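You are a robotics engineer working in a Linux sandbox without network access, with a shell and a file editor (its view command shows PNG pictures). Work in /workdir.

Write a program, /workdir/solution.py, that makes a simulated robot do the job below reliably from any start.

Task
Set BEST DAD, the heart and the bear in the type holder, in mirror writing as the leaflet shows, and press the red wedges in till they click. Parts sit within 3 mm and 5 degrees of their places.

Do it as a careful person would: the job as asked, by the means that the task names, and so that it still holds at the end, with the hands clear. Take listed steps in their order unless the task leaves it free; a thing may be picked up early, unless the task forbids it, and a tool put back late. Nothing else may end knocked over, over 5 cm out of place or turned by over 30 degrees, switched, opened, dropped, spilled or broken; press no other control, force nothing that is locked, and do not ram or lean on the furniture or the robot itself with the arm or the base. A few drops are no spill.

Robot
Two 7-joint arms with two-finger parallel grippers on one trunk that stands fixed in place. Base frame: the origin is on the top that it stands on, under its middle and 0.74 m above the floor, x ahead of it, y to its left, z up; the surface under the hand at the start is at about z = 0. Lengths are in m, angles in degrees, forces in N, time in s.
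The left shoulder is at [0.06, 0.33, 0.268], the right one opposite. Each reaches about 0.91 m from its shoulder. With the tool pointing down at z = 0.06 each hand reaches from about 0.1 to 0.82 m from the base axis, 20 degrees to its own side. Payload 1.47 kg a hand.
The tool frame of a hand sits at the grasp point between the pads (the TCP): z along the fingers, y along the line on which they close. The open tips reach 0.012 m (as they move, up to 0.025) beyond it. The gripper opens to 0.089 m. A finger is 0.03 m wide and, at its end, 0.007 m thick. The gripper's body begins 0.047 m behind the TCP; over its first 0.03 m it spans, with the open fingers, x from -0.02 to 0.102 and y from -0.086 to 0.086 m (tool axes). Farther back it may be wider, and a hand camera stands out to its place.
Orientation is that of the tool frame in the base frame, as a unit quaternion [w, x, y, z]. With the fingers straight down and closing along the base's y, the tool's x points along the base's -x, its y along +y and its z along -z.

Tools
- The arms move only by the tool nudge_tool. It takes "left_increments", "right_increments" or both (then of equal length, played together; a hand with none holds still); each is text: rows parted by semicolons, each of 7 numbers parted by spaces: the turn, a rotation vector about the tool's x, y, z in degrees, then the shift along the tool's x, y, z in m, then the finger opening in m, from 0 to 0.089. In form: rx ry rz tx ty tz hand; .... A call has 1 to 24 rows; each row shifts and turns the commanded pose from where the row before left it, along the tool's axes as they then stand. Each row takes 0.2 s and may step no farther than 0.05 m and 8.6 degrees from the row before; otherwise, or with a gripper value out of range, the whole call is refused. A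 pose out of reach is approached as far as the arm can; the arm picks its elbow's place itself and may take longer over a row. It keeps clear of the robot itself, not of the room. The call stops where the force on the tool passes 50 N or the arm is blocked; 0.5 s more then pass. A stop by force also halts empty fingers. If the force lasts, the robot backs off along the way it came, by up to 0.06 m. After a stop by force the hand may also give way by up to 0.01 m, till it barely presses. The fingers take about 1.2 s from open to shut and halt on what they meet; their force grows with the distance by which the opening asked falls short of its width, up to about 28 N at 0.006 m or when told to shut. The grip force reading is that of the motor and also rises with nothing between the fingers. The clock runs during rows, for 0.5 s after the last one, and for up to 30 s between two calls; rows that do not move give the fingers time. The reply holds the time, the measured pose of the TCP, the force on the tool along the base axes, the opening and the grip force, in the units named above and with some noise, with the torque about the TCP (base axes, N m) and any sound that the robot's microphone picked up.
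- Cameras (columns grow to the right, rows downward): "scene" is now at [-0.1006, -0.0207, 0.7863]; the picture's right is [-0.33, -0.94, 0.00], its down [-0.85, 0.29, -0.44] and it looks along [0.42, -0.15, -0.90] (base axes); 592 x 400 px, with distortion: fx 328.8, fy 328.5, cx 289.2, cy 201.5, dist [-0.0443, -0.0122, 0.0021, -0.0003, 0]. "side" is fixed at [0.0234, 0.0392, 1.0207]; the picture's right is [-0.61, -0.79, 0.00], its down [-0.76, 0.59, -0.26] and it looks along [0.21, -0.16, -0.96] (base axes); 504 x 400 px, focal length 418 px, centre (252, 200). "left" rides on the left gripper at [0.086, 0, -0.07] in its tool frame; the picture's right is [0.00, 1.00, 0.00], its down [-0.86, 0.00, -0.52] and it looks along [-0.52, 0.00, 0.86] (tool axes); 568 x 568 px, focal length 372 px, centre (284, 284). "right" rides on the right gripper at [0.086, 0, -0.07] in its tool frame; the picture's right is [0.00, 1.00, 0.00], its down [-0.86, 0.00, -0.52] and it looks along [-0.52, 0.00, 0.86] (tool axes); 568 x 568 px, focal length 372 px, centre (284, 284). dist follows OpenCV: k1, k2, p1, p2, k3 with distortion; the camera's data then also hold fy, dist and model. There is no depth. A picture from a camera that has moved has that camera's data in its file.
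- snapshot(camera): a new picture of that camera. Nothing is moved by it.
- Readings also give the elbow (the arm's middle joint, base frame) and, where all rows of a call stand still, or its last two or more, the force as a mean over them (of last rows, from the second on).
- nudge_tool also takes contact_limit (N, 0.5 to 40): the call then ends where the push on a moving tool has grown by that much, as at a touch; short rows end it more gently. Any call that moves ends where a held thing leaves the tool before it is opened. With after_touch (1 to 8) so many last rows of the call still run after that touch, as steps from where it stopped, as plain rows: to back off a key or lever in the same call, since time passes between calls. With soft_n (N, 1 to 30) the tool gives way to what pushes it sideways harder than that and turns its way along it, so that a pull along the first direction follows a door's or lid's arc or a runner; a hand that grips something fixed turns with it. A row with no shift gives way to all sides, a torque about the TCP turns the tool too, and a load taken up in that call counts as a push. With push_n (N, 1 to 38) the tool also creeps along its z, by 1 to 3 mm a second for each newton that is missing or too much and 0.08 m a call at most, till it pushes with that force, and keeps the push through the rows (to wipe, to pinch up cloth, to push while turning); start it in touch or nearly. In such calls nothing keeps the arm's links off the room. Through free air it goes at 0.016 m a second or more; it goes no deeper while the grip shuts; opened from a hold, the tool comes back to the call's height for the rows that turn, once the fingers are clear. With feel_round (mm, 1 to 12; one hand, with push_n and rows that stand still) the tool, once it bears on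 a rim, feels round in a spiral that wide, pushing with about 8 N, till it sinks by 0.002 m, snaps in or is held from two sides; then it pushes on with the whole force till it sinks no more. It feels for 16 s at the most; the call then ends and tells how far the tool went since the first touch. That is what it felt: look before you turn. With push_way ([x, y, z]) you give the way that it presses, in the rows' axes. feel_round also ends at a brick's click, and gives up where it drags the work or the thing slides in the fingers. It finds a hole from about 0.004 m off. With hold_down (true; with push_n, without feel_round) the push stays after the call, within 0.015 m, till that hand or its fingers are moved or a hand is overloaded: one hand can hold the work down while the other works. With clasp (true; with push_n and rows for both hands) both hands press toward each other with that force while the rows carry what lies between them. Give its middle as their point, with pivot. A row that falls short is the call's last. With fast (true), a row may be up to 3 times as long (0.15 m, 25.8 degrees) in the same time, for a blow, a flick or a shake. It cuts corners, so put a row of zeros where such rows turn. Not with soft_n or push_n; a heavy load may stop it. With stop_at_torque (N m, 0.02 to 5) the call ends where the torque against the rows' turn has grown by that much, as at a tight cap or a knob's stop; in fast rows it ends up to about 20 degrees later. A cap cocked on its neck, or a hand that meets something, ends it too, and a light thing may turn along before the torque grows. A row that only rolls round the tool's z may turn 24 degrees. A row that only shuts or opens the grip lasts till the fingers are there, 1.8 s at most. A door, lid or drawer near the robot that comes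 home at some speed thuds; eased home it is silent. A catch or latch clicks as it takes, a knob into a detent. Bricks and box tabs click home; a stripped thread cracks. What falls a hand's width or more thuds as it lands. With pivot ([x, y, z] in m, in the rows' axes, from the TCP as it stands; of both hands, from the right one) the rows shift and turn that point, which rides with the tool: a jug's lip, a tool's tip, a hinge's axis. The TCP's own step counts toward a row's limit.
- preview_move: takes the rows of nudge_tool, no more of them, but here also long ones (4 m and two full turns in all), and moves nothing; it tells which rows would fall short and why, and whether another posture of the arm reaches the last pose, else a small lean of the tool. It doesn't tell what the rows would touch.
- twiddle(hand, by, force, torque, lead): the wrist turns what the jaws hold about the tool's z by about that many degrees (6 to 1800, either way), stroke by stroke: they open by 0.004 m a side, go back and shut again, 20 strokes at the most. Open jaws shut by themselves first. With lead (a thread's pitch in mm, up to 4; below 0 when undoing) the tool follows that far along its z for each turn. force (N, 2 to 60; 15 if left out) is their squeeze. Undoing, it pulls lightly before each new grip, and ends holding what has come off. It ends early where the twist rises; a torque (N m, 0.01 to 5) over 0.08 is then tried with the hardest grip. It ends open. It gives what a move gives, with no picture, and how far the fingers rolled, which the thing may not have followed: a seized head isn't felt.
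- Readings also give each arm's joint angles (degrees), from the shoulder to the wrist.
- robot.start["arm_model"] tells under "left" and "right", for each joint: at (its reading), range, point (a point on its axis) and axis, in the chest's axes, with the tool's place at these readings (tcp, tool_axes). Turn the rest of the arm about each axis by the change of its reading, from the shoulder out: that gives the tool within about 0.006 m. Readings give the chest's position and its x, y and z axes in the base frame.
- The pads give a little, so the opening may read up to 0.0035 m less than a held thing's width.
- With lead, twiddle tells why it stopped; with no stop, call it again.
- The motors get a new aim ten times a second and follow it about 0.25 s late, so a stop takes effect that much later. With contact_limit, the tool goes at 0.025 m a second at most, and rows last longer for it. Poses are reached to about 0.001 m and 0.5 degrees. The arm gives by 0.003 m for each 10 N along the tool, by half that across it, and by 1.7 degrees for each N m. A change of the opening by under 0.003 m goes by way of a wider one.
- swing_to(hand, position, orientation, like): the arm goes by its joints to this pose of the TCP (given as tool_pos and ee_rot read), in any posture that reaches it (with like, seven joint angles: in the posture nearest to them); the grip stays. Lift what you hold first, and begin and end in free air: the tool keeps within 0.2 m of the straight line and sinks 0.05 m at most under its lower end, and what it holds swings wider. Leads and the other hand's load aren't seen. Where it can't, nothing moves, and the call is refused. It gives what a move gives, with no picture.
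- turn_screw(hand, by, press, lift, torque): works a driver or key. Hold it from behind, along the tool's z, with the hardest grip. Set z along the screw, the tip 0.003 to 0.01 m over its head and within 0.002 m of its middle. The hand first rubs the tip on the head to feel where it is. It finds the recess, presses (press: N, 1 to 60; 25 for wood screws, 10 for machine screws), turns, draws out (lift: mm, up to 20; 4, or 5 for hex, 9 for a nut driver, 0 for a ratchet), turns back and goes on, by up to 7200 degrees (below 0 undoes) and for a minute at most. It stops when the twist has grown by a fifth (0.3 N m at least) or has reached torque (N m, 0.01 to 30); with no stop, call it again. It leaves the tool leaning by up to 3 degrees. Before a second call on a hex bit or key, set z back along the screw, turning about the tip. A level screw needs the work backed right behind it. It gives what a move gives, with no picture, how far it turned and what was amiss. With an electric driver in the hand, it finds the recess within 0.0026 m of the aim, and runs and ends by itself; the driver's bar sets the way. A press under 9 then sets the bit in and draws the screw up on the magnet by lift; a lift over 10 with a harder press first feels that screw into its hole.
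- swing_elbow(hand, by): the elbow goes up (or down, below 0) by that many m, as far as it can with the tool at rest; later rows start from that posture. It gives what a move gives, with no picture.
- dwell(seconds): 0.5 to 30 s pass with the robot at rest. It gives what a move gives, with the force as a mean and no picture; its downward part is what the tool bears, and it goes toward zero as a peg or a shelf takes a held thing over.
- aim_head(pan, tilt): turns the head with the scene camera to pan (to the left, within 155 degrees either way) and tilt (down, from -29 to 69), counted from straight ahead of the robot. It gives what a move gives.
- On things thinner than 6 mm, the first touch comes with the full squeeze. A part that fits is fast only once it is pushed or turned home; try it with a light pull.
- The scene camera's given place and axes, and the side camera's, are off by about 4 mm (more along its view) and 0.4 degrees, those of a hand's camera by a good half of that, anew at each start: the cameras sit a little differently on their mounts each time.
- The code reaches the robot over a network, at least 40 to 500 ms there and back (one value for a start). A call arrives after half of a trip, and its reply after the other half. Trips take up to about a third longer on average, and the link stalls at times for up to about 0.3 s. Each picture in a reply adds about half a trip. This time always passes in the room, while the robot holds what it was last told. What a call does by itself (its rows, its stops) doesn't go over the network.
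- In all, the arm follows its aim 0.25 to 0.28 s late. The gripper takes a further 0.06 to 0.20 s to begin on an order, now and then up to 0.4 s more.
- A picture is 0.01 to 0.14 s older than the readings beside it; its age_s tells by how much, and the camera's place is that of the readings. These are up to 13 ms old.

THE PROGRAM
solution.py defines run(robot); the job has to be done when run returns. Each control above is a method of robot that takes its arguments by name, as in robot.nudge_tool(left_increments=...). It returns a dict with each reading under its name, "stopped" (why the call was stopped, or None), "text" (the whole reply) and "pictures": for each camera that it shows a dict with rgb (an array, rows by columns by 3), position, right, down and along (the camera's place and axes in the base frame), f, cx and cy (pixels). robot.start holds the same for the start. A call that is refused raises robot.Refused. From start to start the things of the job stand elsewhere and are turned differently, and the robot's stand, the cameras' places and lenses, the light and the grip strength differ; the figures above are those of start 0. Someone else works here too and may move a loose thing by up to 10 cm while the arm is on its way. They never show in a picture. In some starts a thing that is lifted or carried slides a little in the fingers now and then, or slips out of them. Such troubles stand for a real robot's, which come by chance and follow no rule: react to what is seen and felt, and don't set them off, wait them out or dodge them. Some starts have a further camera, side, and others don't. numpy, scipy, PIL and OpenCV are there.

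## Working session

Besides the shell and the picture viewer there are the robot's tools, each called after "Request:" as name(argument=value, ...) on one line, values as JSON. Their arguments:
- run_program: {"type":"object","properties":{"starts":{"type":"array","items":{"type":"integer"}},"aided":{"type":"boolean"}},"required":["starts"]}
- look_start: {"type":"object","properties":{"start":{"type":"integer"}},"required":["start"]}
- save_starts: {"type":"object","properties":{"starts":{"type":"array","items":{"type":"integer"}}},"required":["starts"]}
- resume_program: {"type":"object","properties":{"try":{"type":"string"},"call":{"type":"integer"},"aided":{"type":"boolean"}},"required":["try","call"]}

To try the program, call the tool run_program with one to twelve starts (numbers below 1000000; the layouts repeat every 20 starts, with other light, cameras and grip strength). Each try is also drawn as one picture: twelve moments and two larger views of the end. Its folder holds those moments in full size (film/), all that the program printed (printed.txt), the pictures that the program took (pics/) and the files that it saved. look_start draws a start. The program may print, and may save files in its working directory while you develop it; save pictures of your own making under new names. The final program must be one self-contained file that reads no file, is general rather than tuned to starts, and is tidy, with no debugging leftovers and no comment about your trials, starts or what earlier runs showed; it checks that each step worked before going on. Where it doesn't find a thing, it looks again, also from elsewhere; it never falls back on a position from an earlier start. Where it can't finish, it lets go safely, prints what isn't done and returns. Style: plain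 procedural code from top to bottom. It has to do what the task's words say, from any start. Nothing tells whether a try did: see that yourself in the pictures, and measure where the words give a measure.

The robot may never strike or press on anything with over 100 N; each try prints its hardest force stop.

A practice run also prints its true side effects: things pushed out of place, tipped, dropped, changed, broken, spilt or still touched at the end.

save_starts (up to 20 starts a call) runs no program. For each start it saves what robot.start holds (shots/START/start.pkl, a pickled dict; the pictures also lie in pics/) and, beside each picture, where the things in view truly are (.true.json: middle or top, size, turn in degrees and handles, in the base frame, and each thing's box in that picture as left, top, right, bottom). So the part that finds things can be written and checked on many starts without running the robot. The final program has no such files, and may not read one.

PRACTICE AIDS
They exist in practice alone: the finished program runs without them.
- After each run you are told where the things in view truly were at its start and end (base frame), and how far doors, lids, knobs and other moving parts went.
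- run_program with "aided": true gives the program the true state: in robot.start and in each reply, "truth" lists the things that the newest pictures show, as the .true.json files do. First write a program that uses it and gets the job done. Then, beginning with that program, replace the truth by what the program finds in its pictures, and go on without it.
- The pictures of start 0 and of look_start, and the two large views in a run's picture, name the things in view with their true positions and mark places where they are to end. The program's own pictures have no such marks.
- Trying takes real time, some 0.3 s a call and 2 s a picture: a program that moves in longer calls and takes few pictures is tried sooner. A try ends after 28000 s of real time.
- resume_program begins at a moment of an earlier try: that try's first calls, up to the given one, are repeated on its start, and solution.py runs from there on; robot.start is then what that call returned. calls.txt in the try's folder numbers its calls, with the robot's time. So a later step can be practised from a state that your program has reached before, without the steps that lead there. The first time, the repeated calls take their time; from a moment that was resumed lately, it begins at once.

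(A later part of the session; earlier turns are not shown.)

```bash
cd /workdir && cat src/a_motion.py src/b_models.py
```

```text
from functools import lru_cache
from itertools import chain, dropwhile, islice, product

import cv2
import numpy as np
from numpy.lib.stride_tricks import sliding_window_view
from scipy.spatial.transform import Rotation

SIDES = {"left": 1, "right": -1}
SHOULDER = np.array([0.06, 0.33])
FINGERS_DOWN = np.diag([-1.0, 1.0, -1.0])
WIDE_OPEN = 0.089
FINGER_HALF_WIDTH = 0.015
BOARD_SIZE = np.array([0.49, 0.21, 0.009])
HOLDER_SIZE = np.array([0.186, 0.084, 0.0157])
HOLDER_TOP = BOARD_SIZE[2] + HOLDER_SIZE[2]
SLOT_DEPTH = 0.011
LEAFLET_SIZE = np.array([0.42, 0.193, 0.265])
LEAFLET_LEAN = np.radians(27)


# ---------------------------------------------------------------- poses

def turn(axis, degrees):
    return Rotation.from_euler(axis, degrees, degrees=True).as_matrix()


def make_pose(place, axes=np.eye(3)):
    pose = np.eye(4)
    pose[:3, :3], pose[:3, 3] = axes, place
    return pose


def inverse(pose):
    return make_pose(-pose[:3, 3] @ pose[:3, :3], pose[:3, :3].T)


def transform(pose, points):
    return np.asarray(points) @ pose[:3, :3].T + pose[:3, 3]


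def nudged(pose, step):
    """The pose after a shift (m) and a turn (rad) along its own axes."""
    return pose @ make_pose(step[:3], Rotation.from_rotvec(step[3:]).as_matrix())


def shifted(pose, shift):
    return make_pose(pose[:3, 3] + shift, pose[:3, :3])


def difference(first, second):
    """Distance (m) and angle (degrees) between two poses."""
    cosine = (np.trace(first[:3, :3].T @ second[:3, :3]) - 1) / 2
    return np.linalg.norm(first[:3, 3] - second[:3, 3]), np.degrees(np.arccos(np.clip(cosine, -1, 1)))


def heading(pose):
    return np.degrees(np.arctan2(pose[1, 0], pose[0, 0]))


def levelled(pose, height):
    return make_pose([*pose[:2, 3], height], turn("z", heading(pose)))


def tool_pose(place, yaw, pitch=0.0, roll=0.0):
    return make_pose(place, turn("z", yaw) @ FINGERS_DOWN @ turn("y", pitch) @ turn("x", roll))


def tool_angles(pose):
    yaw, pitch, roll = Rotation.from_matrix(pose[:3, :3] @ FINGERS_DOWN).as_euler("ZYX", degrees=True)
    return np.array([yaw, pitch, -roll])


def wrapped(degrees):
    return (degrees + 180) % 360 - 180


# ---------------------------------------------------------------- the hand and what is in its way

def tip_reach(width):
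    """How far the finger tips stand beyond the TCP at this opening."""
    return np.interp(width, [0, 0.015, 0.022, 0.03, 0.04, 0.06, 0.075, 0.089],
                     [0.0245, 0.0253, 0.0253, 0.025, 0.0241, 0.0211, 0.0175, 0.0122])


def finger_boxes(width):
    """Plate, back, knuckle and link of each finger as (low corner, high corner) in the tool frame."""
    tip, inner = tip_reach(width), width / 2
    shapes = [(FINGER_HALF_WIDTH, inner, inner + 0.007, tip - 0.039, tip),
              (0.010, inner + 0.007, inner + 0.012, tip - 0.039, tip - 0.006),
              (0.013, inner + 0.002, inner + 0.021, tip - 0.058, tip - 0.036),
              (0.013, inner + 0.002, 0.058 + 0.32 * width, -0.075, tip - 0.055)]
    return [(np.array([-x, min(s * y0, s * y1), z0]), np.array([x, max(s * y0, s * y1), z1]))
            for x, y0, y1, z0, z1 in shapes for s in (-1, 1)]


def box_points(low, high, spacing):
    """Points on the surface of a box."""
    counts = np.ceil((high - low) / spacing).astype(int) + 1
    index = np.indices(counts).reshape(3, -1).T
    outside = ((index == 0) | (index == counts - 1)).any(1)
    return low + index[outside] / (counts - 1) * (high - low)


@lru_cache(maxsize=None)
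def hand_points(width, spacing=0.0025):
    """Points all over the fingers, the gripper's body and its camera, in the tool frame."""
    fingers = [box_points(low, high, spacing if high[2] > -0.005 else 0.013) for low, high in finger_boxes(width)]
    body = [((-0.027, -0.052, -0.09), (0.027, 0.052, -0.047)), ((-0.037, -0.052, -0.16), (0.037, 0.052, -0.09)),
            ((0.068, -0.014, -0.098), (0.104, 0.014, -0.062)), ((0.037, -0.006, -0.125), (0.075, 0.006, -0.085))]
    return np.vstack(fingers + [box_points(np.array(low), np.array(high), 0.018) for low, high in body])


def box_distance(points, pose, size):
    """Least distance of the points from a box; below 0 where one lies inside."""
    beyond = np.abs(pose[:3, :3].T @ (np.atleast_2d(points) - pose[:3, 3]).T) - size[:, None] / 2
    return min(beyond.max(0).min(), 0.0) or np.sqrt((np.maximum(beyond, 0) ** 2).sum(0).min())


def room_clearance(job, points):
    """Least distance of the points from the arms' columns, the head's stand and the leaflet."""
    x, y, z = points[:, 0], np.abs(points[:, 1]), points[:, 2]
    column, stand = np.hypot(x - SHOULDER[0], y - SHOULDER[1]), np.hypot(x, y)
    gaps = [column - 0.054, np.maximum(column - 0.062, z - 0.015), stand - 0.024, np.maximum(stand - 0.051, z - 0.07),
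            np.maximum.reduce([x - 0.07, y - 0.028, 0.07 - z, z - 0.11])]
    if job["leaflet"] is not None:
        x, y, z = transform(inverse(job["leaflet"]), points).T
        front = z * np.sin(LEAFLET_LEAN) - y * np.cos(LEAFLET_LEAN)
        beside, above, behind = np.abs(x) - LEAFLET_SIZE[0] / 2, z - LEAFLET_SIZE[2], y - LEAFLET_SIZE[1]
        gaps.append(np.maximum.reduce([front, beside, above, behind]) - 0.005)
    return np.min(gaps)


def hand_clearance(job, pose, points):
    """The same for a hand at this pose, with its wrist, and with its camera kept off the wide shoulders."""
    x, y, z = transform(pose, CAMERA_MOUNT[:3, 3])
    camera = max(np.hypot(x - SHOULDER[0], abs(y) - SHOULDER[1]) - 0.125, 0.16 - z)
    wrist = room_clearance(job, transform(pose, [[0, 0, -0.2], [0, 0, -0.25], [0, 0, -0.3]])) - 0.046
    return min(room_clearance(job, transform(pose, points)), wrist, camera)


# ---------------------------------------------------------------- edge models

CAMERA_MOUNT = make_pose([0.086, 0, -0.07], turn("y", -31.15) @ turn("z", 90))
CHANCE = 0.25
HOLDER_OPENINGS = [
    "-1,9.5 85,9.5 85,32.5 -1,32.5",
    "-14,-32.5 85,-32.5 85,-9.5 -14,-9.5",
    "-66,-26.5 -24.9,-26.5 -24.9,26.5 -66,26.5 -66,11.5 -84.5,11.5 -84.5,-11.5 -66,-11.5"]
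WIDTHS = {"B": 18, "E": 16, "S": 15, "T": 17, "D": 19, "A": 21, "heart": 20, "bear": 40, "wedge": 18}
SIZES = {kind: np.array([width, 52 if kind == "bear" else 22, 20 if kind == "wedge" else 21.4]) / 1000
         for kind, width in WIDTHS.items()}
RELIEF = 0.0014
RESTS = [np.eye(3), turn("x", 90), turn("x", -90), turn("y", 90), turn("y", -90), turn("x", 180)]
GLYPHS = {
    "B": [
        "-5.3,-7.9 -3.5,-8.7 -2,-8.9 5.3,-8.9 7.1,-8.5 7.2,-7.9 5.6,-7 5.2,-3.4 5.4,6.1 6.3,7.6 7.2,8.1 7.2,8.9 "
        "-0.8,9.1 -3.1,8.8 -5.3,7.8 -6.2,5.1 -6,3.3 -5.1,1.2 -5.5,0.2 -6.9,-1.6 -7.4,-3.8 -6.9,-6.2",
        "1.3,1.5 -1,1.7 -2.2,3 -2.4,5.2 -1.6,6.8 0,7.4 1.4,7",
        "-1,-7.4 -2.7,-6.3 -3.7,-4.2 -3.6,-2.6 -2.3,-0.8 -0.7,-0.2 1.1,-0.3 1.5,-1.1 1.7,-3.6 1.5,-6.8 0.4,-7.4"],
    "E": [
        "-6.2,-8.9 -1,-9.1 6.3,-8.8 6.2,-8.3 4.8,-7.5 4.6,-4.8 4.8,7.1 5.2,7.6 6.4,8.1 6.3,8.7 -3.1,8.9 -5.5,8.6 "
        "-5.7,5.2 -5.3,4.5 -4.6,4.7 -4.1,6.7 -3.4,7.3 -0.2,7.4 0.9,6.9 1.2,5 1,1.3 0.6,1 -2,1 -2.7,2.5 -3.5,2.8 "
        "-3.8,-1.8 -3.6,-2.5 -2.9,-2.6 -1.9,-0.9 0.8,-0.9 1.1,-1.8 1.1,-6.9 0.7,-7.4 -3.9,-7.5 -4.9,-7 -5.5,-4.6 "
        "-6.3,-4.2 -6.6,-7.3"],
    "S": [
        "5.6,-8.3 6.2,-6.8 6.1,-4.5 5.6,-3.6 4.8,-3.9 4,-6.4 2.9,-7.2 1,-7.6 -1.6,-7.2 -2.4,-6.3 -2.8,-5.3 "
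        "-2.6,-3.8 -1.9,-3 -0.2,-1.9 3.6,-0.2 5.3,1.5 6.1,3.5 5.9,5.4 5.4,6.4 3.5,8 1.3,8.7 -2.4,8.7 -4.5,8.2 "
        "-4.7,4.7 -4.3,4.3 -3.8,4.3 -3.4,4.7 -2.6,6.8 -0.6,7.5 2.1,7 2.8,6.3 3,5.4 2.2,3.8 0.6,2.8 -2.9,1.5 "
        "-4.4,0.5 -5.4,-1 -6.1,-3.9 -5.2,-6.5 -3.7,-8 -1.4,-8.9 2.6,-9"],
    "T": [
        "3.6,-9.1 3.8,-8.8 3.6,-8.3 2.2,-7.6 1.7,-6.9 2,5.9 2.7,7.1 3.6,7.3 5.1,7.1 5.6,6.5 6,4.2 6.9,3.8 7.1,4.2 "
        "7,8.3 6.7,8.6 3.4,8.8 -6.8,8.7 -7,5.4 -6.7,4 -5.9,4.3 -5.7,6.5 -5.2,7.1 -2.5,7.4 -1.8,6.8 -1.9,-6.7 "
        "-2.3,-7.7 -4,-8.2 -4.1,-8.9 0.6,-9.3"],
    "D": [
        "-5.3,-7.4 -3,-8.6 -0.7,-9 7.7,-8.8 7.6,-8.1 6.3,-7.6 5.9,-7.1 5.8,2.7 6,7.2 6.3,7.6 7.7,8 7.7,8.7 0.9,9 "
        "-1.6,8.8 -4.3,8 -6,6.7 -6.9,5.4 -7.6,3.8 -8,1.7 -8.1,-1.4 -7.3,-4.7",
        "-0.4,-7.4 -2.3,-6.8 -3.4,-5.2 -4,-2.6 -4.1,0.7 -3.7,3.4 -2.9,5.5 -1.1,7 1,7.3 1.9,6.6 2,-5.4 1.5,-6.9"],
    "A": [
        "8.8,-9 9,-8.4 7.5,-6.8 2.1,8.6 1.4,9.1 -1.4,9.1 -7.3,-6.6 -8.6,-7.9 -8.9,-8.7 -7.2,-9 -1.7,-8.9 -1.6,-8.4 "
        "-2.5,-7.6 -2.7,-7.1 -2.4,-5.1 -1.8,-3.7 -1.2,-3.4 3.7,-3.2 4.3,-3.4 4.9,-4.1 5.6,-6.5 5.3,-7.2 4.2,-8 "
        "4.2,-8.8 4.9,-9.1",
        "3.5,-1.5 -1,-1.5 1.2,4.3"],
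    "heart": [
        "-0.4,-7.1 0.1,-7.1 1.1,-5.5 6.2,-0.9 7.8,1.3 8.1,2.8 7.9,4.8 6.9,6.2 5.4,7.3 2.6,7.2 0,5.9 -2.6,7.3 "
        "-4.6,7.4 -5.8,7 -7.3,6 -8.2,4.4 -8.4,2.7 -7.4,0.3 -2.1,-5"],
    "bear": [
        "11.2,-23.1 13.9,-20.8 14.5,-18.2 13.1,-15.6 10,-13.5 10.5,-9.5 14.6,-8 16.5,-6 16.9,-4.2 16,-2 14.4,-0.5 "
        "12.8,0.1 9.3,0.4 8.4,0.1 6.8,2 9.3,4.8 10.7,7.5 11.1,10.5 10.4,13.8 12.4,17.3 12,19.3 10.9,20.9 8.7,21.8 "
        "6.8,21.6 4.1,19.3 -0.2,19.9 -4.1,19.5 -6.7,21.7 -9.7,21.7 -11.9,19.9 -12.4,17.4 -10.5,14.3 -11,11.3 "
        "-10.8,8.2 -9.3,5.4 -6.8,2.2 -8.7,-0.2 -11.4,0.2 -14.2,-0.4 -16.6,-3.2 -16.6,-5.5 -15.7,-7.1 -14.3,-8.2 "
        "-11.2,-9.1 -10.6,-10.7 -11.9,-13.9 -14.6,-17.1 -14.8,-18.7 -14.3,-20.4 -12.4,-22.6 -10,-23.3 -8.4,-23.4 "
        "-6,-22.6 -3.3,-20.3 -0.1,-20.8 3.1,-20.4 6.8,-23.2 9.5,-23.5"],
    "wedge": [f"-7,{y - 1} 7,{y - 1} 7,{y + 1} -7,{y + 1}" for y in (-6, 0, 6)]}


def outline(text):
    return np.array([pair.split(",") for pair in text.split()], float) / 1000


def edge_rows(points, along, face, side, weight=1.0, relief=0.0, printed=False, dark_inside=False):
    values = {"along": along, "face": face, "side": side}
    flags = {"weight": weight, "relief": relief, "printed": printed, "dark_inside": dark_inside}
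    return {"points": points, **{key: np.broadcast_to(value, points.shape) for key, value in values.items()},
            **{key: np.full(len(points), value) for key, value in flags.items()}}


def joined(pieces):
    return {key: np.concatenate([piece[key] for piece in pieces]) for key in pieces[0]}


def box_edges(size, spacing):
    pieces, unit = [], np.eye(3)
    for axis in range(3):
        count = max(int(size[axis] / spacing), 2)
        line = ((np.arange(count) + 0.5) / count - 0.5)[:, None] * (size[axis] - 0.001) * unit[axis]
        for face in (unit[axis - 1], -unit[axis - 1]):
            for side in (unit[axis - 2], -unit[axis - 2]):
                pieces.append(edge_rows(line + (face + side) * size / 2, unit[axis], face, side))
    return pieces


def outline_edges(corners, plane, spacing, **flags):
    """Points along a closed outline, which runs anticlockwise round its inside, in the x-y plane of a pose."""
    closed = np.vstack([corners, corners[:1]])
    run = np.concatenate([[0], np.cumsum(np.linalg.norm(np.diff(closed, axis=0), axis=1))])
    at = np.arange(spacing / 2, run[-1], spacing)
    flat = np.stack([np.interp(at, run, closed[:, 0]), np.interp(at, run, closed[:, 1]), 0 * at], 1)
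    along = np.pad(np.diff(closed, axis=0)[np.searchsorted(run, at) - 1], ((0, 0), (0, 1)))
    along = along / np.linalg.norm(along, axis=1, keepdims=True) @ plane[:3, :3].T
    return edge_rows(transform(plane, flat), along, plane[:3, 2], np.cross(along, plane[:3, 2]), printed=True, **flags)


def holder_model():
    """The edges of the holder's top; its frame lies in the middle of that face, x to the right and y ahead."""
    rim = HOLDER_SIZE[:2] / 2 * [[-1, -1], [1, -1], [1, 1], [-1, 1]]
    return joined([outline_edges(corners, np.eye(4), 0.003) for corners in [rim] + [outline(t) for t in HOLDER_OPENINGS]])


def face_only(model):
    return {key: values[model["points"][:, 2] > 0.004] for key, values in model.items()}


def part_model(kind, spacing):
    """The edges of a block and of its raised face; its frame lies in its middle, x to the right and z up."""
    relief = RELIEF / 3 if kind == "wedge" else RELIEF
    face = make_pose([0, 0, SIZES[kind][2] / 2 + relief - 0.0002])
    stretch = 2 if kind == "bear" else 1
    model = joined(box_edges(SIZES[kind] - 0.0003, stretch * spacing) + [
        outline_edges(outline(text), face, 0.75 * stretch * spacing, relief=relief, dark_inside=kind != "wedge")
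        for text in GLYPHS[kind]])
    return {**model, "weight": model["weight"] * stretch ** 0.5}


HOLDER_MODEL = holder_model()
BOARD_MODEL = joined(box_edges(BOARD_SIZE, 0.01))
FINE_MODELS = {kind: part_model(kind, 0.0012) for kind in SIZES}
COARSE_MODELS = {kind: part_model(kind, 0.0025) for kind in SIZES}
PLAIN_MODELS = {kind: joined(box_edges(SIZES[kind], SIZES[kind][1] / 6)) for kind in ("E", "heart", "bear")}
SQUARE_TURNS = Rotation.create_group("O").as_matrix().round()
ANY_TURNS = Rotation.random(1200, 0).as_matrix()
```

```bash
cd /workdir && cat src/c_vision.py src/d_search.py
```

```text
# ---------------------------------------------------------------- matching edge models to pictures
HOLDER_SLACK = [0.005, 0.005, 0.001, 0.003, 0.003, 0.03]
RESTING_SLACK = [0.002, 0.002, 0.0003, 0.004, 0.004, 0.1]
LEANING_SLACK = [0.002, 0.002, 0.002, 0.08, 0.08, 0.1]
MOUNT_SLACK = [0.003, 0.003, 0.005, 0.005, 0.005, 0.005]
LONG_REACHES = (0.008, 0.006, 0.004, 0.003, 0.002, 0.001, 0.0007, 0.0005, 0.0005)


def gradients(rgb):
    """Gradients of each colour with the slow shading taken out, relative to the local brightness."""
    image = rgb.astype(np.float32)
    sharp = cv2.GaussianBlur(image, (0, 0), 0.7) - 0.8 * cv2.GaussianBlur(image, (0, 0), 3.0)
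    level = cv2.GaussianBlur(image.mean(2), (0, 0), 5.0)[..., None] + 15
    return [cv2.Sobel(sharp, cv2.CV_32F, dx, 1 - dx, scale=1 / 8) / level for dx in (1, 0)]


def make_view(picture, mount_error, width):
    """A hand camera's picture with its corrected pose, its sharp gradients and a mask of what the hand hides."""
    u, _, vt = np.linalg.svd(np.array([picture["right"], picture["down"], picture["along"]]).T)
    told = make_pose(picture["position"], u @ vt)
    view = {"told": told, "camera": nudged(told, mount_error), "rgb": picture["rgb"], "f": picture["f"],
            "centre": np.array([picture["cx"], picture["cy"]]) - 0.5, "tool": told @ inverse(CAMERA_MOUNT)}
    view["gx"], view["gy"] = gradients(picture["rgb"])
    hidden = np.zeros(picture["rgb"].shape[:2], np.uint8)
    hidden[-38:] = 1
    for low, high in finger_boxes(width):
        high = np.maximum(high, [0, -1, -0.04])
        corners = box_points(np.maximum(low, [-1, -1, -0.05]), high, 1.0)
        pixels = project(view, transform(view["tool"], corners))
        cv2.fillConvexPoly(hidden, cv2.convexHull(np.round(pixels).astype(np.int32)), 1)
    view["open"] = view["free"] = cv2.erode(1 - hidden, np.ones((7, 7), np.uint8), borderValue=0)
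    return view


def project(view, points):
    seen = (points - view["camera"][:3, 3]) @ view["camera"][:3, :3]
    return seen[..., :2] / np.maximum(seen[..., 2:], 0.005) * view["f"] + view["centre"]


def sample(image, pixels):
    grid = pixels.astype(np.float32).reshape(len(pixels), -1, 2)
    values = cv2.remap(image, grid, None, cv2.INTER_LINEAR, borderMode=cv2.BORDER_REPLICATE)
    return values.reshape(pixels.shape[:-1] + image.shape[2:])


def seen_edges(view, model, poses):
    """Model points as the view shows them at one or many poses: points, pixels, normals and weights."""
    axes, place = poses[..., :3, :3], poses[..., None, :3, 3]
    back = np.swapaxes(axes, -1, -2)
    sight = (view["camera"][:3, 3] - place) @ axes - model["points"]
    distance = np.linalg.norm(sight, axis=-1)
    face, side = ((sight * model[key]).sum(-1) / distance for key in ("face", "side"))
    points = model["points"] - ((side > 0) * model["relief"])[..., None] * model["face"]
    placed = points @ back + place
    pixels = project(view, placed)
    along = project(view, placed + 1e-4 * model["along"] @ back) - pixels
    length = np.linalg.norm(along, axis=-1) + 1e-9
    normals = np.stack([-along[..., 1], along[..., 0]], -1) / length[..., None]
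    facing = np.where(model["printed"], (face - 0.15) / 0.3, (np.maximum(face, side) - 0.02) / 0.1)
    column, row = (np.clip(np.round(pixels[..., k]), 0, view["free"].shape[1 - k] - 1).astype(int) for k in (0, 1))
    weights = np.clip(facing, 0, 1) * np.minimum(length * distance / view["f"] / 1e-4, 1) * view["free"][row, column]
    return points, pixels, normals, weights * model["weight"]


def edge_strength(gx, gy, normals, dark_inside):
    """How much the gradients look like an edge with these normals; printed edges must darken inwards."""
    across = gx * normals[..., :1] + gy * normals[..., 1:]
    lengthwise = gy * normals[..., :1] - gx * normals[..., 1:]
    plain = np.sqrt((across ** 2).sum(-1))
    strength = np.where(dark_inside, 1.7 * across[..., 1], plain)
    return np.maximum(strength - np.sqrt((lengthwise ** 2).sum(-1)), 0), plain


def evidence(strength, dark_inside):
    return strength / (strength + np.where(dark_inside, 0.08, 0.025))


def find_edges(view, model, pose, reach):
    """Search along each seen model point's normal, up to reach (m), for the likeliest edge in the picture."""
    points, pixels, normals, weights = seen_edges(view, model, pose)
    use = weights > 0.05
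    if not use.any():
        return None
    points, pixels, normals, weights = points[use], pixels[use], normals[use], weights[use]
    dark_inside = model["dark_inside"][use, None]
    span = max(reach * view["f"] / np.linalg.norm(pose[:3, 3] - view["camera"][:3, 3]), 1.0)
    steps = np.arange(-np.ceil(span) - 1, np.ceil(span) + 1.1, 0.5)
    line = pixels[:, None] + steps[:, None] * normals[:, None]
    strength, plain = edge_strength(sample(view["gx"], line), sample(view["gy"], line), normals[:, None], dark_inside)
    before, here, after = plain[:, :-4], plain[:, 2:-2], plain[:, 4:]
    peak = (here >= plain[:, 1:-3]) & (here > plain[:, 3:-1])
    offsets = steps[2:-2] + np.clip(0.5 * (after - before) / np.maximum(2 * here - before - after, 1e-6), -0.5, 0.5)
    merit = peak * evidence(strength[:, 2:-2], dark_inside) * np.exp(-0.5 * (offsets / span) ** 2)
    best = (np.arange(len(points)), merit.argmax(1))
    return {"points": points, "normals": normals, "pixels": pixels + offsets[best][:, None] * normals,
            "merit": merit[best], "weights": weights, "span": span}


def match_score(views, model, pose):
    """Edge length that the pictures bear out beyond chance, and the share of the model's edges that they bear out."""
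    found = [edges for view in views if (edges := find_edges(view, model, pose, 0.0005))]
    length = sum(edges["weights"].sum() for edges in found)
    borne = sum(edges["weights"] @ edges["merit"] for edges in found)
    return borne - CHANCE * length, borne / max(length, 20.0)


def fit_pose(views, model, pose, slack, frame=np.eye(3), mount_slack=None, reaches=(0.0016, 0.001, 0.0007, 0.0005)):
    """Move the model onto the pictures' edges.

    slack says how far the pose may be off along and about the axes of frame (m, rad). With mount_slack the error of
    the camera's mount is fitted too, and the views are corrected by it. Returns the pose and that error.
    """
    scale = np.concatenate([slack, [] if mount_slack is None else mount_slack])

    def apply(values):
        step = values * scale
        axes = Rotation.from_rotvec(frame @ step[3:6]).as_matrix() @ pose[:3, :3]
        if mount_slack is not None:
            for view in views:
                view["camera"] = nudged(view["told"], step[6:])
        return make_pose(pose[:3, 3] + frame @ step[:3], axes)

    def misses(values, found):
        moved = apply(values)
        return np.concatenate([((project(view, transform(moved, edges["points"])) - edges["pixels"])
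                                * edges["normals"]).sum(1) / edges["span"] for view, edges in found])

    values = np.zeros(len(scale))
    for reach in reaches:
        moved = apply(values)
        found = [(view, edges) for view in views if (edges := find_edges(view, model, moved, reach))]
        if not found:
            break
        trust = np.concatenate([edges["weights"] * edges["merit"] for _, edges in found])
        miss = misses(values, found)
        slopes = np.stack([misses(values + 1e-3 * unit, found) - miss for unit in np.eye(len(scale))], 1) / 1e-3
        step = np.zeros(len(scale))
        for _ in range(4):
            weighted = slopes.T * (trust / (0.25 + (miss + slopes @ step) ** 2))
            step = -np.linalg.solve(weighted @ slopes + np.eye(len(scale)), weighted @ miss + values)
        values = values + step
    return apply(values), (values * scale)[6:]


# ---------------------------------------------------------------- finding things

LEVEL = np.cos(np.radians(27))


def top_view(view, middle, half, step):
    """The view redrawn as if taken straight down, with one pixel for each step at the height of middle."""
    counts = np.round(np.broadcast_to(half, 2) / step).astype(int)
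    x, y = np.meshgrid(np.arange(-counts[0], counts[0] + 1), np.arange(counts[1], -counts[1] - 1, -1))
    ground = middle + step * np.stack([x, y, 0 * x], -1)
    pixels = project(view, ground)
    eye = view["camera"][:3, 3]
    top = {"camera": make_pose(eye, np.diag([1.0, -1.0, -1.0])), "f": (eye[2] - middle[2]) / step, "ground": ground,
           "centre": counts + (eye - middle)[:2] * [1, -1] / step, "rgb": sample(view["rgb"], pixels),
           "free": cv2.erode(sample(view["free"], pixels), np.ones((3, 3), np.uint8))}
    top["gx"], top["gy"] = (gradient * top["free"][..., None] for gradient in gradients(top["rgb"]))
    return top


def edge_maps(top):
    """Evidence for plain and for printed edges of 16 directions, at half the resolution."""
    maps = []
    for dark_inside in (False, True):
        for angle in np.arange(8 + 8 * dark_inside) * np.pi / 8:
            strength, _ = edge_strength(top["gx"], top["gy"], np.float32([np.cos(angle), np.sin(angle)]), dark_inside)
            merit = cv2.dilate(np.float32(evidence(strength, dark_inside)), np.ones((3, 3)))
            maps.append(((merit - 1.3 * CHANCE) * top["free"])[::2, ::2])
    return np.array(maps, np.float32)


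def slide_models(views, guesses, middle, reach, step):
    """Slide each guess, a model with many poses, level over the pictures; gives the best scores and their poses."""
    shifts = int(round(reach / step))
    window = 2 * shifts + 1
    totals = [np.zeros((len(poses), window ** 2), np.float32) for _, poses in guesses]
    for view in views:
        top = top_view(view, middle, step * (shifts + round(0.046 / step)), step / 2)
        maps = sliding_window_view(edge_maps(top), (window, window), (1, 2))
        top["free"] = np.ones_like(top["free"])
        for total, (model, poses) in zip(totals, guesses):
            _, pixels, normals, weights = seen_edges(top, model, poses)
            use = weights.max(0) > 0
            direction = np.round(np.arctan2(normals[:, use, 1], normals[:, use, 0]) * 8 / np.pi).astype(int)
            layer = np.where(model["dark_inside"][use], 8 + direction % 16, direction % 8)
            cells = np.clip(np.round(pixels[:, use] / 2).astype(int) - shifts, 0, maps.shape[1] - 1)
            patches = maps[layer, cells[..., 1], cells[..., 0]].reshape(len(poses), use.sum(), -1)
            total += (np.float32(weights[:, None, use]) @ patches)[:, 0]
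    results = []
    for total, (_, poses) in zip(totals, guesses):
        row, column = np.divmod(total.argmax(1), window)
        moved = poses.copy()
        moved[:, 0, 3] += (column - shifts) * step
        moved[:, 1, 3] -= (row - shifts) * step
        results.append((total.max(1), moved))
    return results


def half_height(kind, axes):
    """How far a part with these axes reaches below its middle."""
    return np.abs(axes[2]) @ SIZES[kind] / 2 + (RELIEF if axes[2, 2] < -0.9 else 0.0)


def supports(job, place):
    """Planes on which a part near this place may rest: the table, the board, the board's rim or the holder."""
    local = transform(inverse(job["board"]), [*place[:2], 0])[:2]
    beyond = np.abs(local) - BOARD_SIZE[:2] / 2
    heights = [0.0] * int(beyond.max() > -0.005) + [BOARD_SIZE[2]] * int(beyond.max() < 0.015)
    if (np.abs(local) < HOLDER_SIZE[:2] / 2 + 0.005).all():
        heights += [HOLDER_TOP + lift for lift in (-SLOT_DEPTH, 0.0, 0.0118)]
    planes = [make_pose([*place[:2], height]) for height in heights]
    if -0.01 < beyond.max() < 0.04:
        axis = beyond.argmax()
        outward = job["board"][:3, axis] * np.sign(local[axis])
        for slope in np.radians([12, 24]):
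            axes = Rotation.from_rotvec(np.cross([0, 0, slope], outward)).as_matrix()
            planes.append(make_pose([*place[:2], BOARD_SIZE[2] - beyond.max() * np.tan(slope)], axes))
    return planes


def warmth(rgb):
    """Above 0.15 or so for wood and red, about 0 for paper and metal, below 0 for blue."""
    return (rgb[..., 0].astype(np.float32) - rgb[..., 2]) / (rgb.sum(-1, dtype=np.float32) + 9)


def colours_of(views, kind, pose):
    points = transform(pose, box_points(-0.38 * SIZES[kind], 0.38 * SIZES[kind], 0.005))
    pixels = [project(view, points)[None] for view in views]
    return np.vstack([sample(view["rgb"], at)[sample(view["free"], at) > 0] for view, at in zip(views, pixels)])


def wooden_share(views, kind, pose):
    colours = colours_of(views, kind, pose)
    return (warmth(colours) > 0.1).sum() / max(len(colours), 1)


def colour_fits(views, kind, pose):
    """A wedge is red all over; the other parts are mostly wood."""
    red, green, blue = colours_of(views, kind, pose).T.astype(float)
    all_red = ((red > 1.6 * green) & (red - green > 3 * (green - blue))).sum() > 0.7 * len(red)
    return all_red == (kind == "wedge") and wooden_share(views, kind, pose) > 0.4


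def face_up(part):
    return part["pose"][2, 2] > LEVEL


def askew(part):
    return np.abs(part["pose"][2, :3]).max() <= LEVEL


def near_holder(job, points, margin):
    return box_distance(points, job["holder"], HOLDER_SIZE * [1, 1, 10]) < margin


def better(first, second):
    return max(filter(None, [first, second]), key=lambda reading: reading["score"], default=None)


def clear(reading):
    return reading is not None and reading["share"] > 0.5


def same_reading(first, second):
    """Whether two readings agree: on where the face points and, if it points up, on what it shows and which way."""
    axes = first["pose"][:3, :3].T @ second["pose"][:3, :3]
    along = abs(axes[0, 0]) if first["kind"] == "wedge" else axes[0, 0]
    return axes[2, 2] > 0.8 and (not face_up(first) or first["kind"] == second["kind"] and along > 0.8)


def resting_poses(kind, axes, foot):
    """Poses of a part with each of these axes, standing on the height of foot and right over it."""
    poses = np.tile(np.eye(4), (len(axes), 1, 1))
    poses[:, :3, :3], poses[:, :3, 3] = axes, foot
    poses[:, 2, 3] += [half_height(kind, turned) for turned in axes]
    return poses


def best_reading(views, peaks, tries):
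    """Fit the likeliest guesses (score, kind, whether it leans, pose); gives the best with its lead over any other."""
    readings = []
    for _, kind, leaning, pose in sorted(peaks, key=lambda peak: -peak[0]):
        if not colour_fits(views, kind, pose):
            continue
        pose, _ = fit_pose(views, FINE_MODELS[kind], pose, LEANING_SLACK if leaning else RESTING_SLACK)
        score, share = match_score(views, FINE_MODELS[kind], pose)
        readings.append({"kind": kind, "pose": pose, "score": score * (0.85 if leaning else 1), "share": share})
        if len(readings) == tries:
            break
    if not readings:
        return None
    best = max(readings, key=lambda reading: reading["score"])
    best["lead"] = best["score"] - max([0] + [other["score"] for other in readings if not same_reading(best, other)])
    return best


def read_part(job, views, place, reach, step, tries):
    """What part rests on one of its sides within reach of the place, and how."""
    yaws = turn("z", np.arange(0, 360, 6 if step < 0.0015 else 10)[:, None])
    guesses, labels = [], []
    for plane in supports(job, place):
        leaning = plane[2, 2] < 0.999
        for kind, model in COARSE_MODELS.items():
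            for rest in RESTS[:1 if leaning else None]:
                poses = np.tile(np.eye(4), (len(yaws), 1, 1))
                poses[:, :3, :3] = plane[:3, :3] @ yaws @ rest
                poses[:, :3, 3] = plane[:3, 3] + [0, 0, half_height(kind, rest) / plane[2, 2]]
                guesses.append((model, poses))
                labels.append((kind, leaning))
    peaks = []
    for label, (scores, poses) in zip(labels, slide_models(views, guesses, np.array([*place[:2], 0.02]), reach, step)):
        tops = np.flatnonzero((scores >= np.roll(scores, 1)) & (scores > np.roll(scores, -1)))
        tops = tops[tops < len(yaws) // 2] if label[0] == "wedge" and poses[0, 2, 2] ** 2 > 0.999 else tops
        peaks += [(scores[index], *label, poses[index]) for index in tops]
    return best_reading(views, peaks, tries)


def read_askew(job, views, place, others):
    """The same for a part that lies anyhow, even on top of others: first a plain block is found, then its face."""
    whole = [{**view, "free": view["open"]} for view in views]
    heights = [plane[2, 3] for plane in supports(job, place) if plane[2, 2] > 0.999]
    feet = np.arange(min(heights), max(heights) + 0.001, 0.003)
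    middle, blocks = np.array([*place[:2], np.mean(feet) + 0.012]), []
    for kind, model in PLAIN_MODELS.items():
        guesses = [(model, resting_poses(kind, ANY_TURNS, [*place[:2], foot])) for foot in feet]
        scores, poses = map(np.concatenate, zip(*slide_models(whole, guesses, middle, 0.016, 0.002)))
        likely = (pose for pose in poses[np.argsort(-scores)[:1500]] if wooden_share(whole, kind, pose) > 0.6
                  and not any(overlap({"kind": kind, "pose": pose}, other) for other in others))
        fits = [fit_pose(whole, model, pose, LEANING_SLACK, reaches=LONG_REACHES[3:])[0] for pose in islice(likely, 25)]
        blocks += sorted(fits, key=lambda pose: -match_score(views, model, pose)[0])[:3]
    if not blocks:
        return None
    poses = np.array([block @ make_pose([0, 0, 0], axes) for block in blocks for axes in SQUARE_TURNS])
    results = slide_models(whole, [(model, poses) for model in COARSE_MODELS.values()], middle, 0.002, 0.001)
    return best_reading(views, [(score, kind, True, pose) for kind, result in zip(COARSE_MODELS, results)
                                for score, pose in zip(*result)], 40)


def find_patch(mask, ground, size, margin):
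    """The level pose of the rectangle, about square to the robot, that the mask fills best and overlaps least."""
    step, centre = ground[0, 1, 0] - ground[0, 0, 0], (mask.shape[1] // 2, mask.shape[0] // 2)
    inner, outer = (tuple(2 * np.round(extent[::-1] / step / 2).astype(int) + 1) for extent in (size, size + 2 * margin))
    best = (-np.inf, None)
    for yaw in np.arange(-20, 20.1, 0.5):
        matrix = cv2.getRotationMatrix2D(centre, -yaw, 1)
        turned = cv2.warpAffine(np.float32(mask), matrix, mask.shape[::-1])
        inside, around = (cv2.boxFilter(turned, -1, box, normalize=False, borderType=cv2.BORDER_CONSTANT)
                          for box in (inner, outer))
        _, merit, _, pixel = cv2.minMaxLoc(2 * inside - around)
        if merit > best[0]:
            column, row = cv2.invertAffineTransform(matrix) @ [*pixel, 1]
            best = (merit, make_pose(ground[0, 0] + [column * step, -row * step, 0], turn("z", yaw - 90)))
    return best[1]


def find_furnishings(job, views):
    """Find the blue board, the holder on it and the foot of the white leaflet behind it."""
    tops = [top_view(view, np.array([0.3, 0, 0.005]), [0.34, 0.6], 0.002) for view in views]
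    ground, seen = tops[0]["ground"], sum(top["free"] for top in tops)
    colour = sum(warmth(top["rgb"]) * top["free"] for top in tops) / np.maximum(seen, 1)
    board = find_patch((seen > 0) & (colour < 0.02), ground, BOARD_SIZE[:2], 0.02)
    board, _ = fit_pose(views, BOARD_MODEL, board, HOLDER_SLACK, reaches=LONG_REACHES)
    holder, _ = fit_pose(views, HOLDER_MODEL, levelled(board, HOLDER_TOP), HOLDER_SLACK, reaches=LONG_REACHES)
    job["board"], job["holder"] = levelled(board, BOARD_SIZE[2] / 2), levelled(holder, HOLDER_TOP)
    behind = transform(inverse(job["board"]), ground)[..., 1] > BOARD_SIZE[1] / 2 + 0.008
    paper = behind & (seen > 0) & (colour < 0.55 * np.median(colour[seen > 0]))
    foot = find_patch(paper & (np.cumsum(paper, 1) <= 10), ground, np.array([LEAFLET_SIZE[0], 0.02]), 0.02)
    job["leaflet"] = nudged(foot, [0, -0.01, -0.005, 0, 0, 0])
    return match_score(views, HOLDER_MODEL, holder)[1] > 0.45


def corner_places(job, views):
    """Places on the free table where the pictures show corners, as any block makes them; the clearest come first."""
    corners = []
    for view in views:
        top = top_view(view, np.array([0.3, view["camera"][1, 3], 0.02]), [0.34, 0.42], 0.001)
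        products = (top["gx"] * top["gx"], top["gx"] * top["gy"], top["gy"] * top["gy"])
        xx, xy, yy = (cv2.GaussianBlur(product.sum(2), (0, 0), 9) for product in products)
        least = np.sqrt(np.maximum((xx + yy) / 2 - np.hypot((xx - yy) / 2, xy), 0))
        warm = cv2.blur(np.float32(warmth(top["rgb"]) > 0.12) * top["free"], (21, 21)) > 0.25
        peaks = (least == cv2.dilate(least, np.ones((15, 15)))) & (least > 0.02) & warm
        corners += zip(least[peaks], top["ground"][peaks])
    places = []
    for _, place in sorted(corners, key=lambda corner: -corner[0]):
        in_reach = abs(transform(inverse(job["board"]), place)[0]) < 0.48 and 0 < place[0] < 0.6
        new = all(np.linalg.norm(place - other) > 0.012 for other in places)
        if in_reach and new and room_clearance(job, place[None]) > 0.005:
            places.append(place)
    return places


def shows(view, place, radius):
    """Whether the view shows all round this place."""
    ring = place + radius * np.array([[0, 0, 0], [1, 0, 0], [-1, 0, 0], [0, 1, 0], [0, -1, 0]])
    return sample(view["open"], project(view, ring)[None]).all()


def without(view, parts):
    """The view with these parts masked out."""
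    free = view["free"].copy()
    for part in parts:
        half = SIZES[part["kind"]] / 2 + 0.001
        pixels = project(view, transform(part["pose"], box_points(-half, half, 1.0)))
        cv2.fillConvexPoly(free, cv2.convexHull(np.round(pixels).astype(np.int32)), 0)
    return {**view, "free": free}


def find_parts(job, views):
    """Replace the list of loose parts by what these views show; while some are missing, also seek them askew."""
    views, missing = [without(view, seated_parts(job)) for view in views], sum(not s["filled"] for s in job["seats"])
    left = [(job["holder"] @ seat["pose"])[:3, 3] for seat in job["seats"] if seat["used"] and not seat["filled"]]
    parts = []
    for anyhow, place in product((False, True), left + corner_places(job, views)):
        known = list(filter(clear, parts))
        showing = sorted((view for view in views if shows(view, place, 0.02)),
                         key=lambda view: np.linalg.norm(view["camera"][:3, 3] - place))
        if not showing or any(box_distance(place, part["pose"], SIZES[part["kind"]]) < 0.006 for part in known):
            continue
        if not anyhow:
            part = read_part(job, [without(view, known) for view in showing[:2]], place, 0.022, 0.002, 10)
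        elif near_holder(job, place, 0.002) and len(distinct(job, parts, 40)) < missing:
            part = read_askew(job, [without(view, known) for view in showing[:4]], place, known + seated_parts(job))
        else:
            continue
        if part and part["share"] > 0.35:
            parts.append({**part, "inspected": False})
    job["parts"] = distinct(job, parts, 20)[:missing]


def distinct(job, readings, least_score):
    """The readings, best first, but for those that take up the room of a better one or of a seated part."""
    parts = []
    for part in sorted(readings, key=lambda reading: -reading["score"] * reading["share"]):
        if part["score"] > least_score and not any(overlap(part, other) for other in parts + seated_parts(job)):
            parts.append(part)
    return parts


def overlap(first, second):
    core = transform(first["pose"], box_points(-SIZES[first["kind"]] / 4, SIZES[first["kind"]] / 4, 0.004))
    return box_distance(core, second["pose"], SIZES[second["kind"]]) < 0
```

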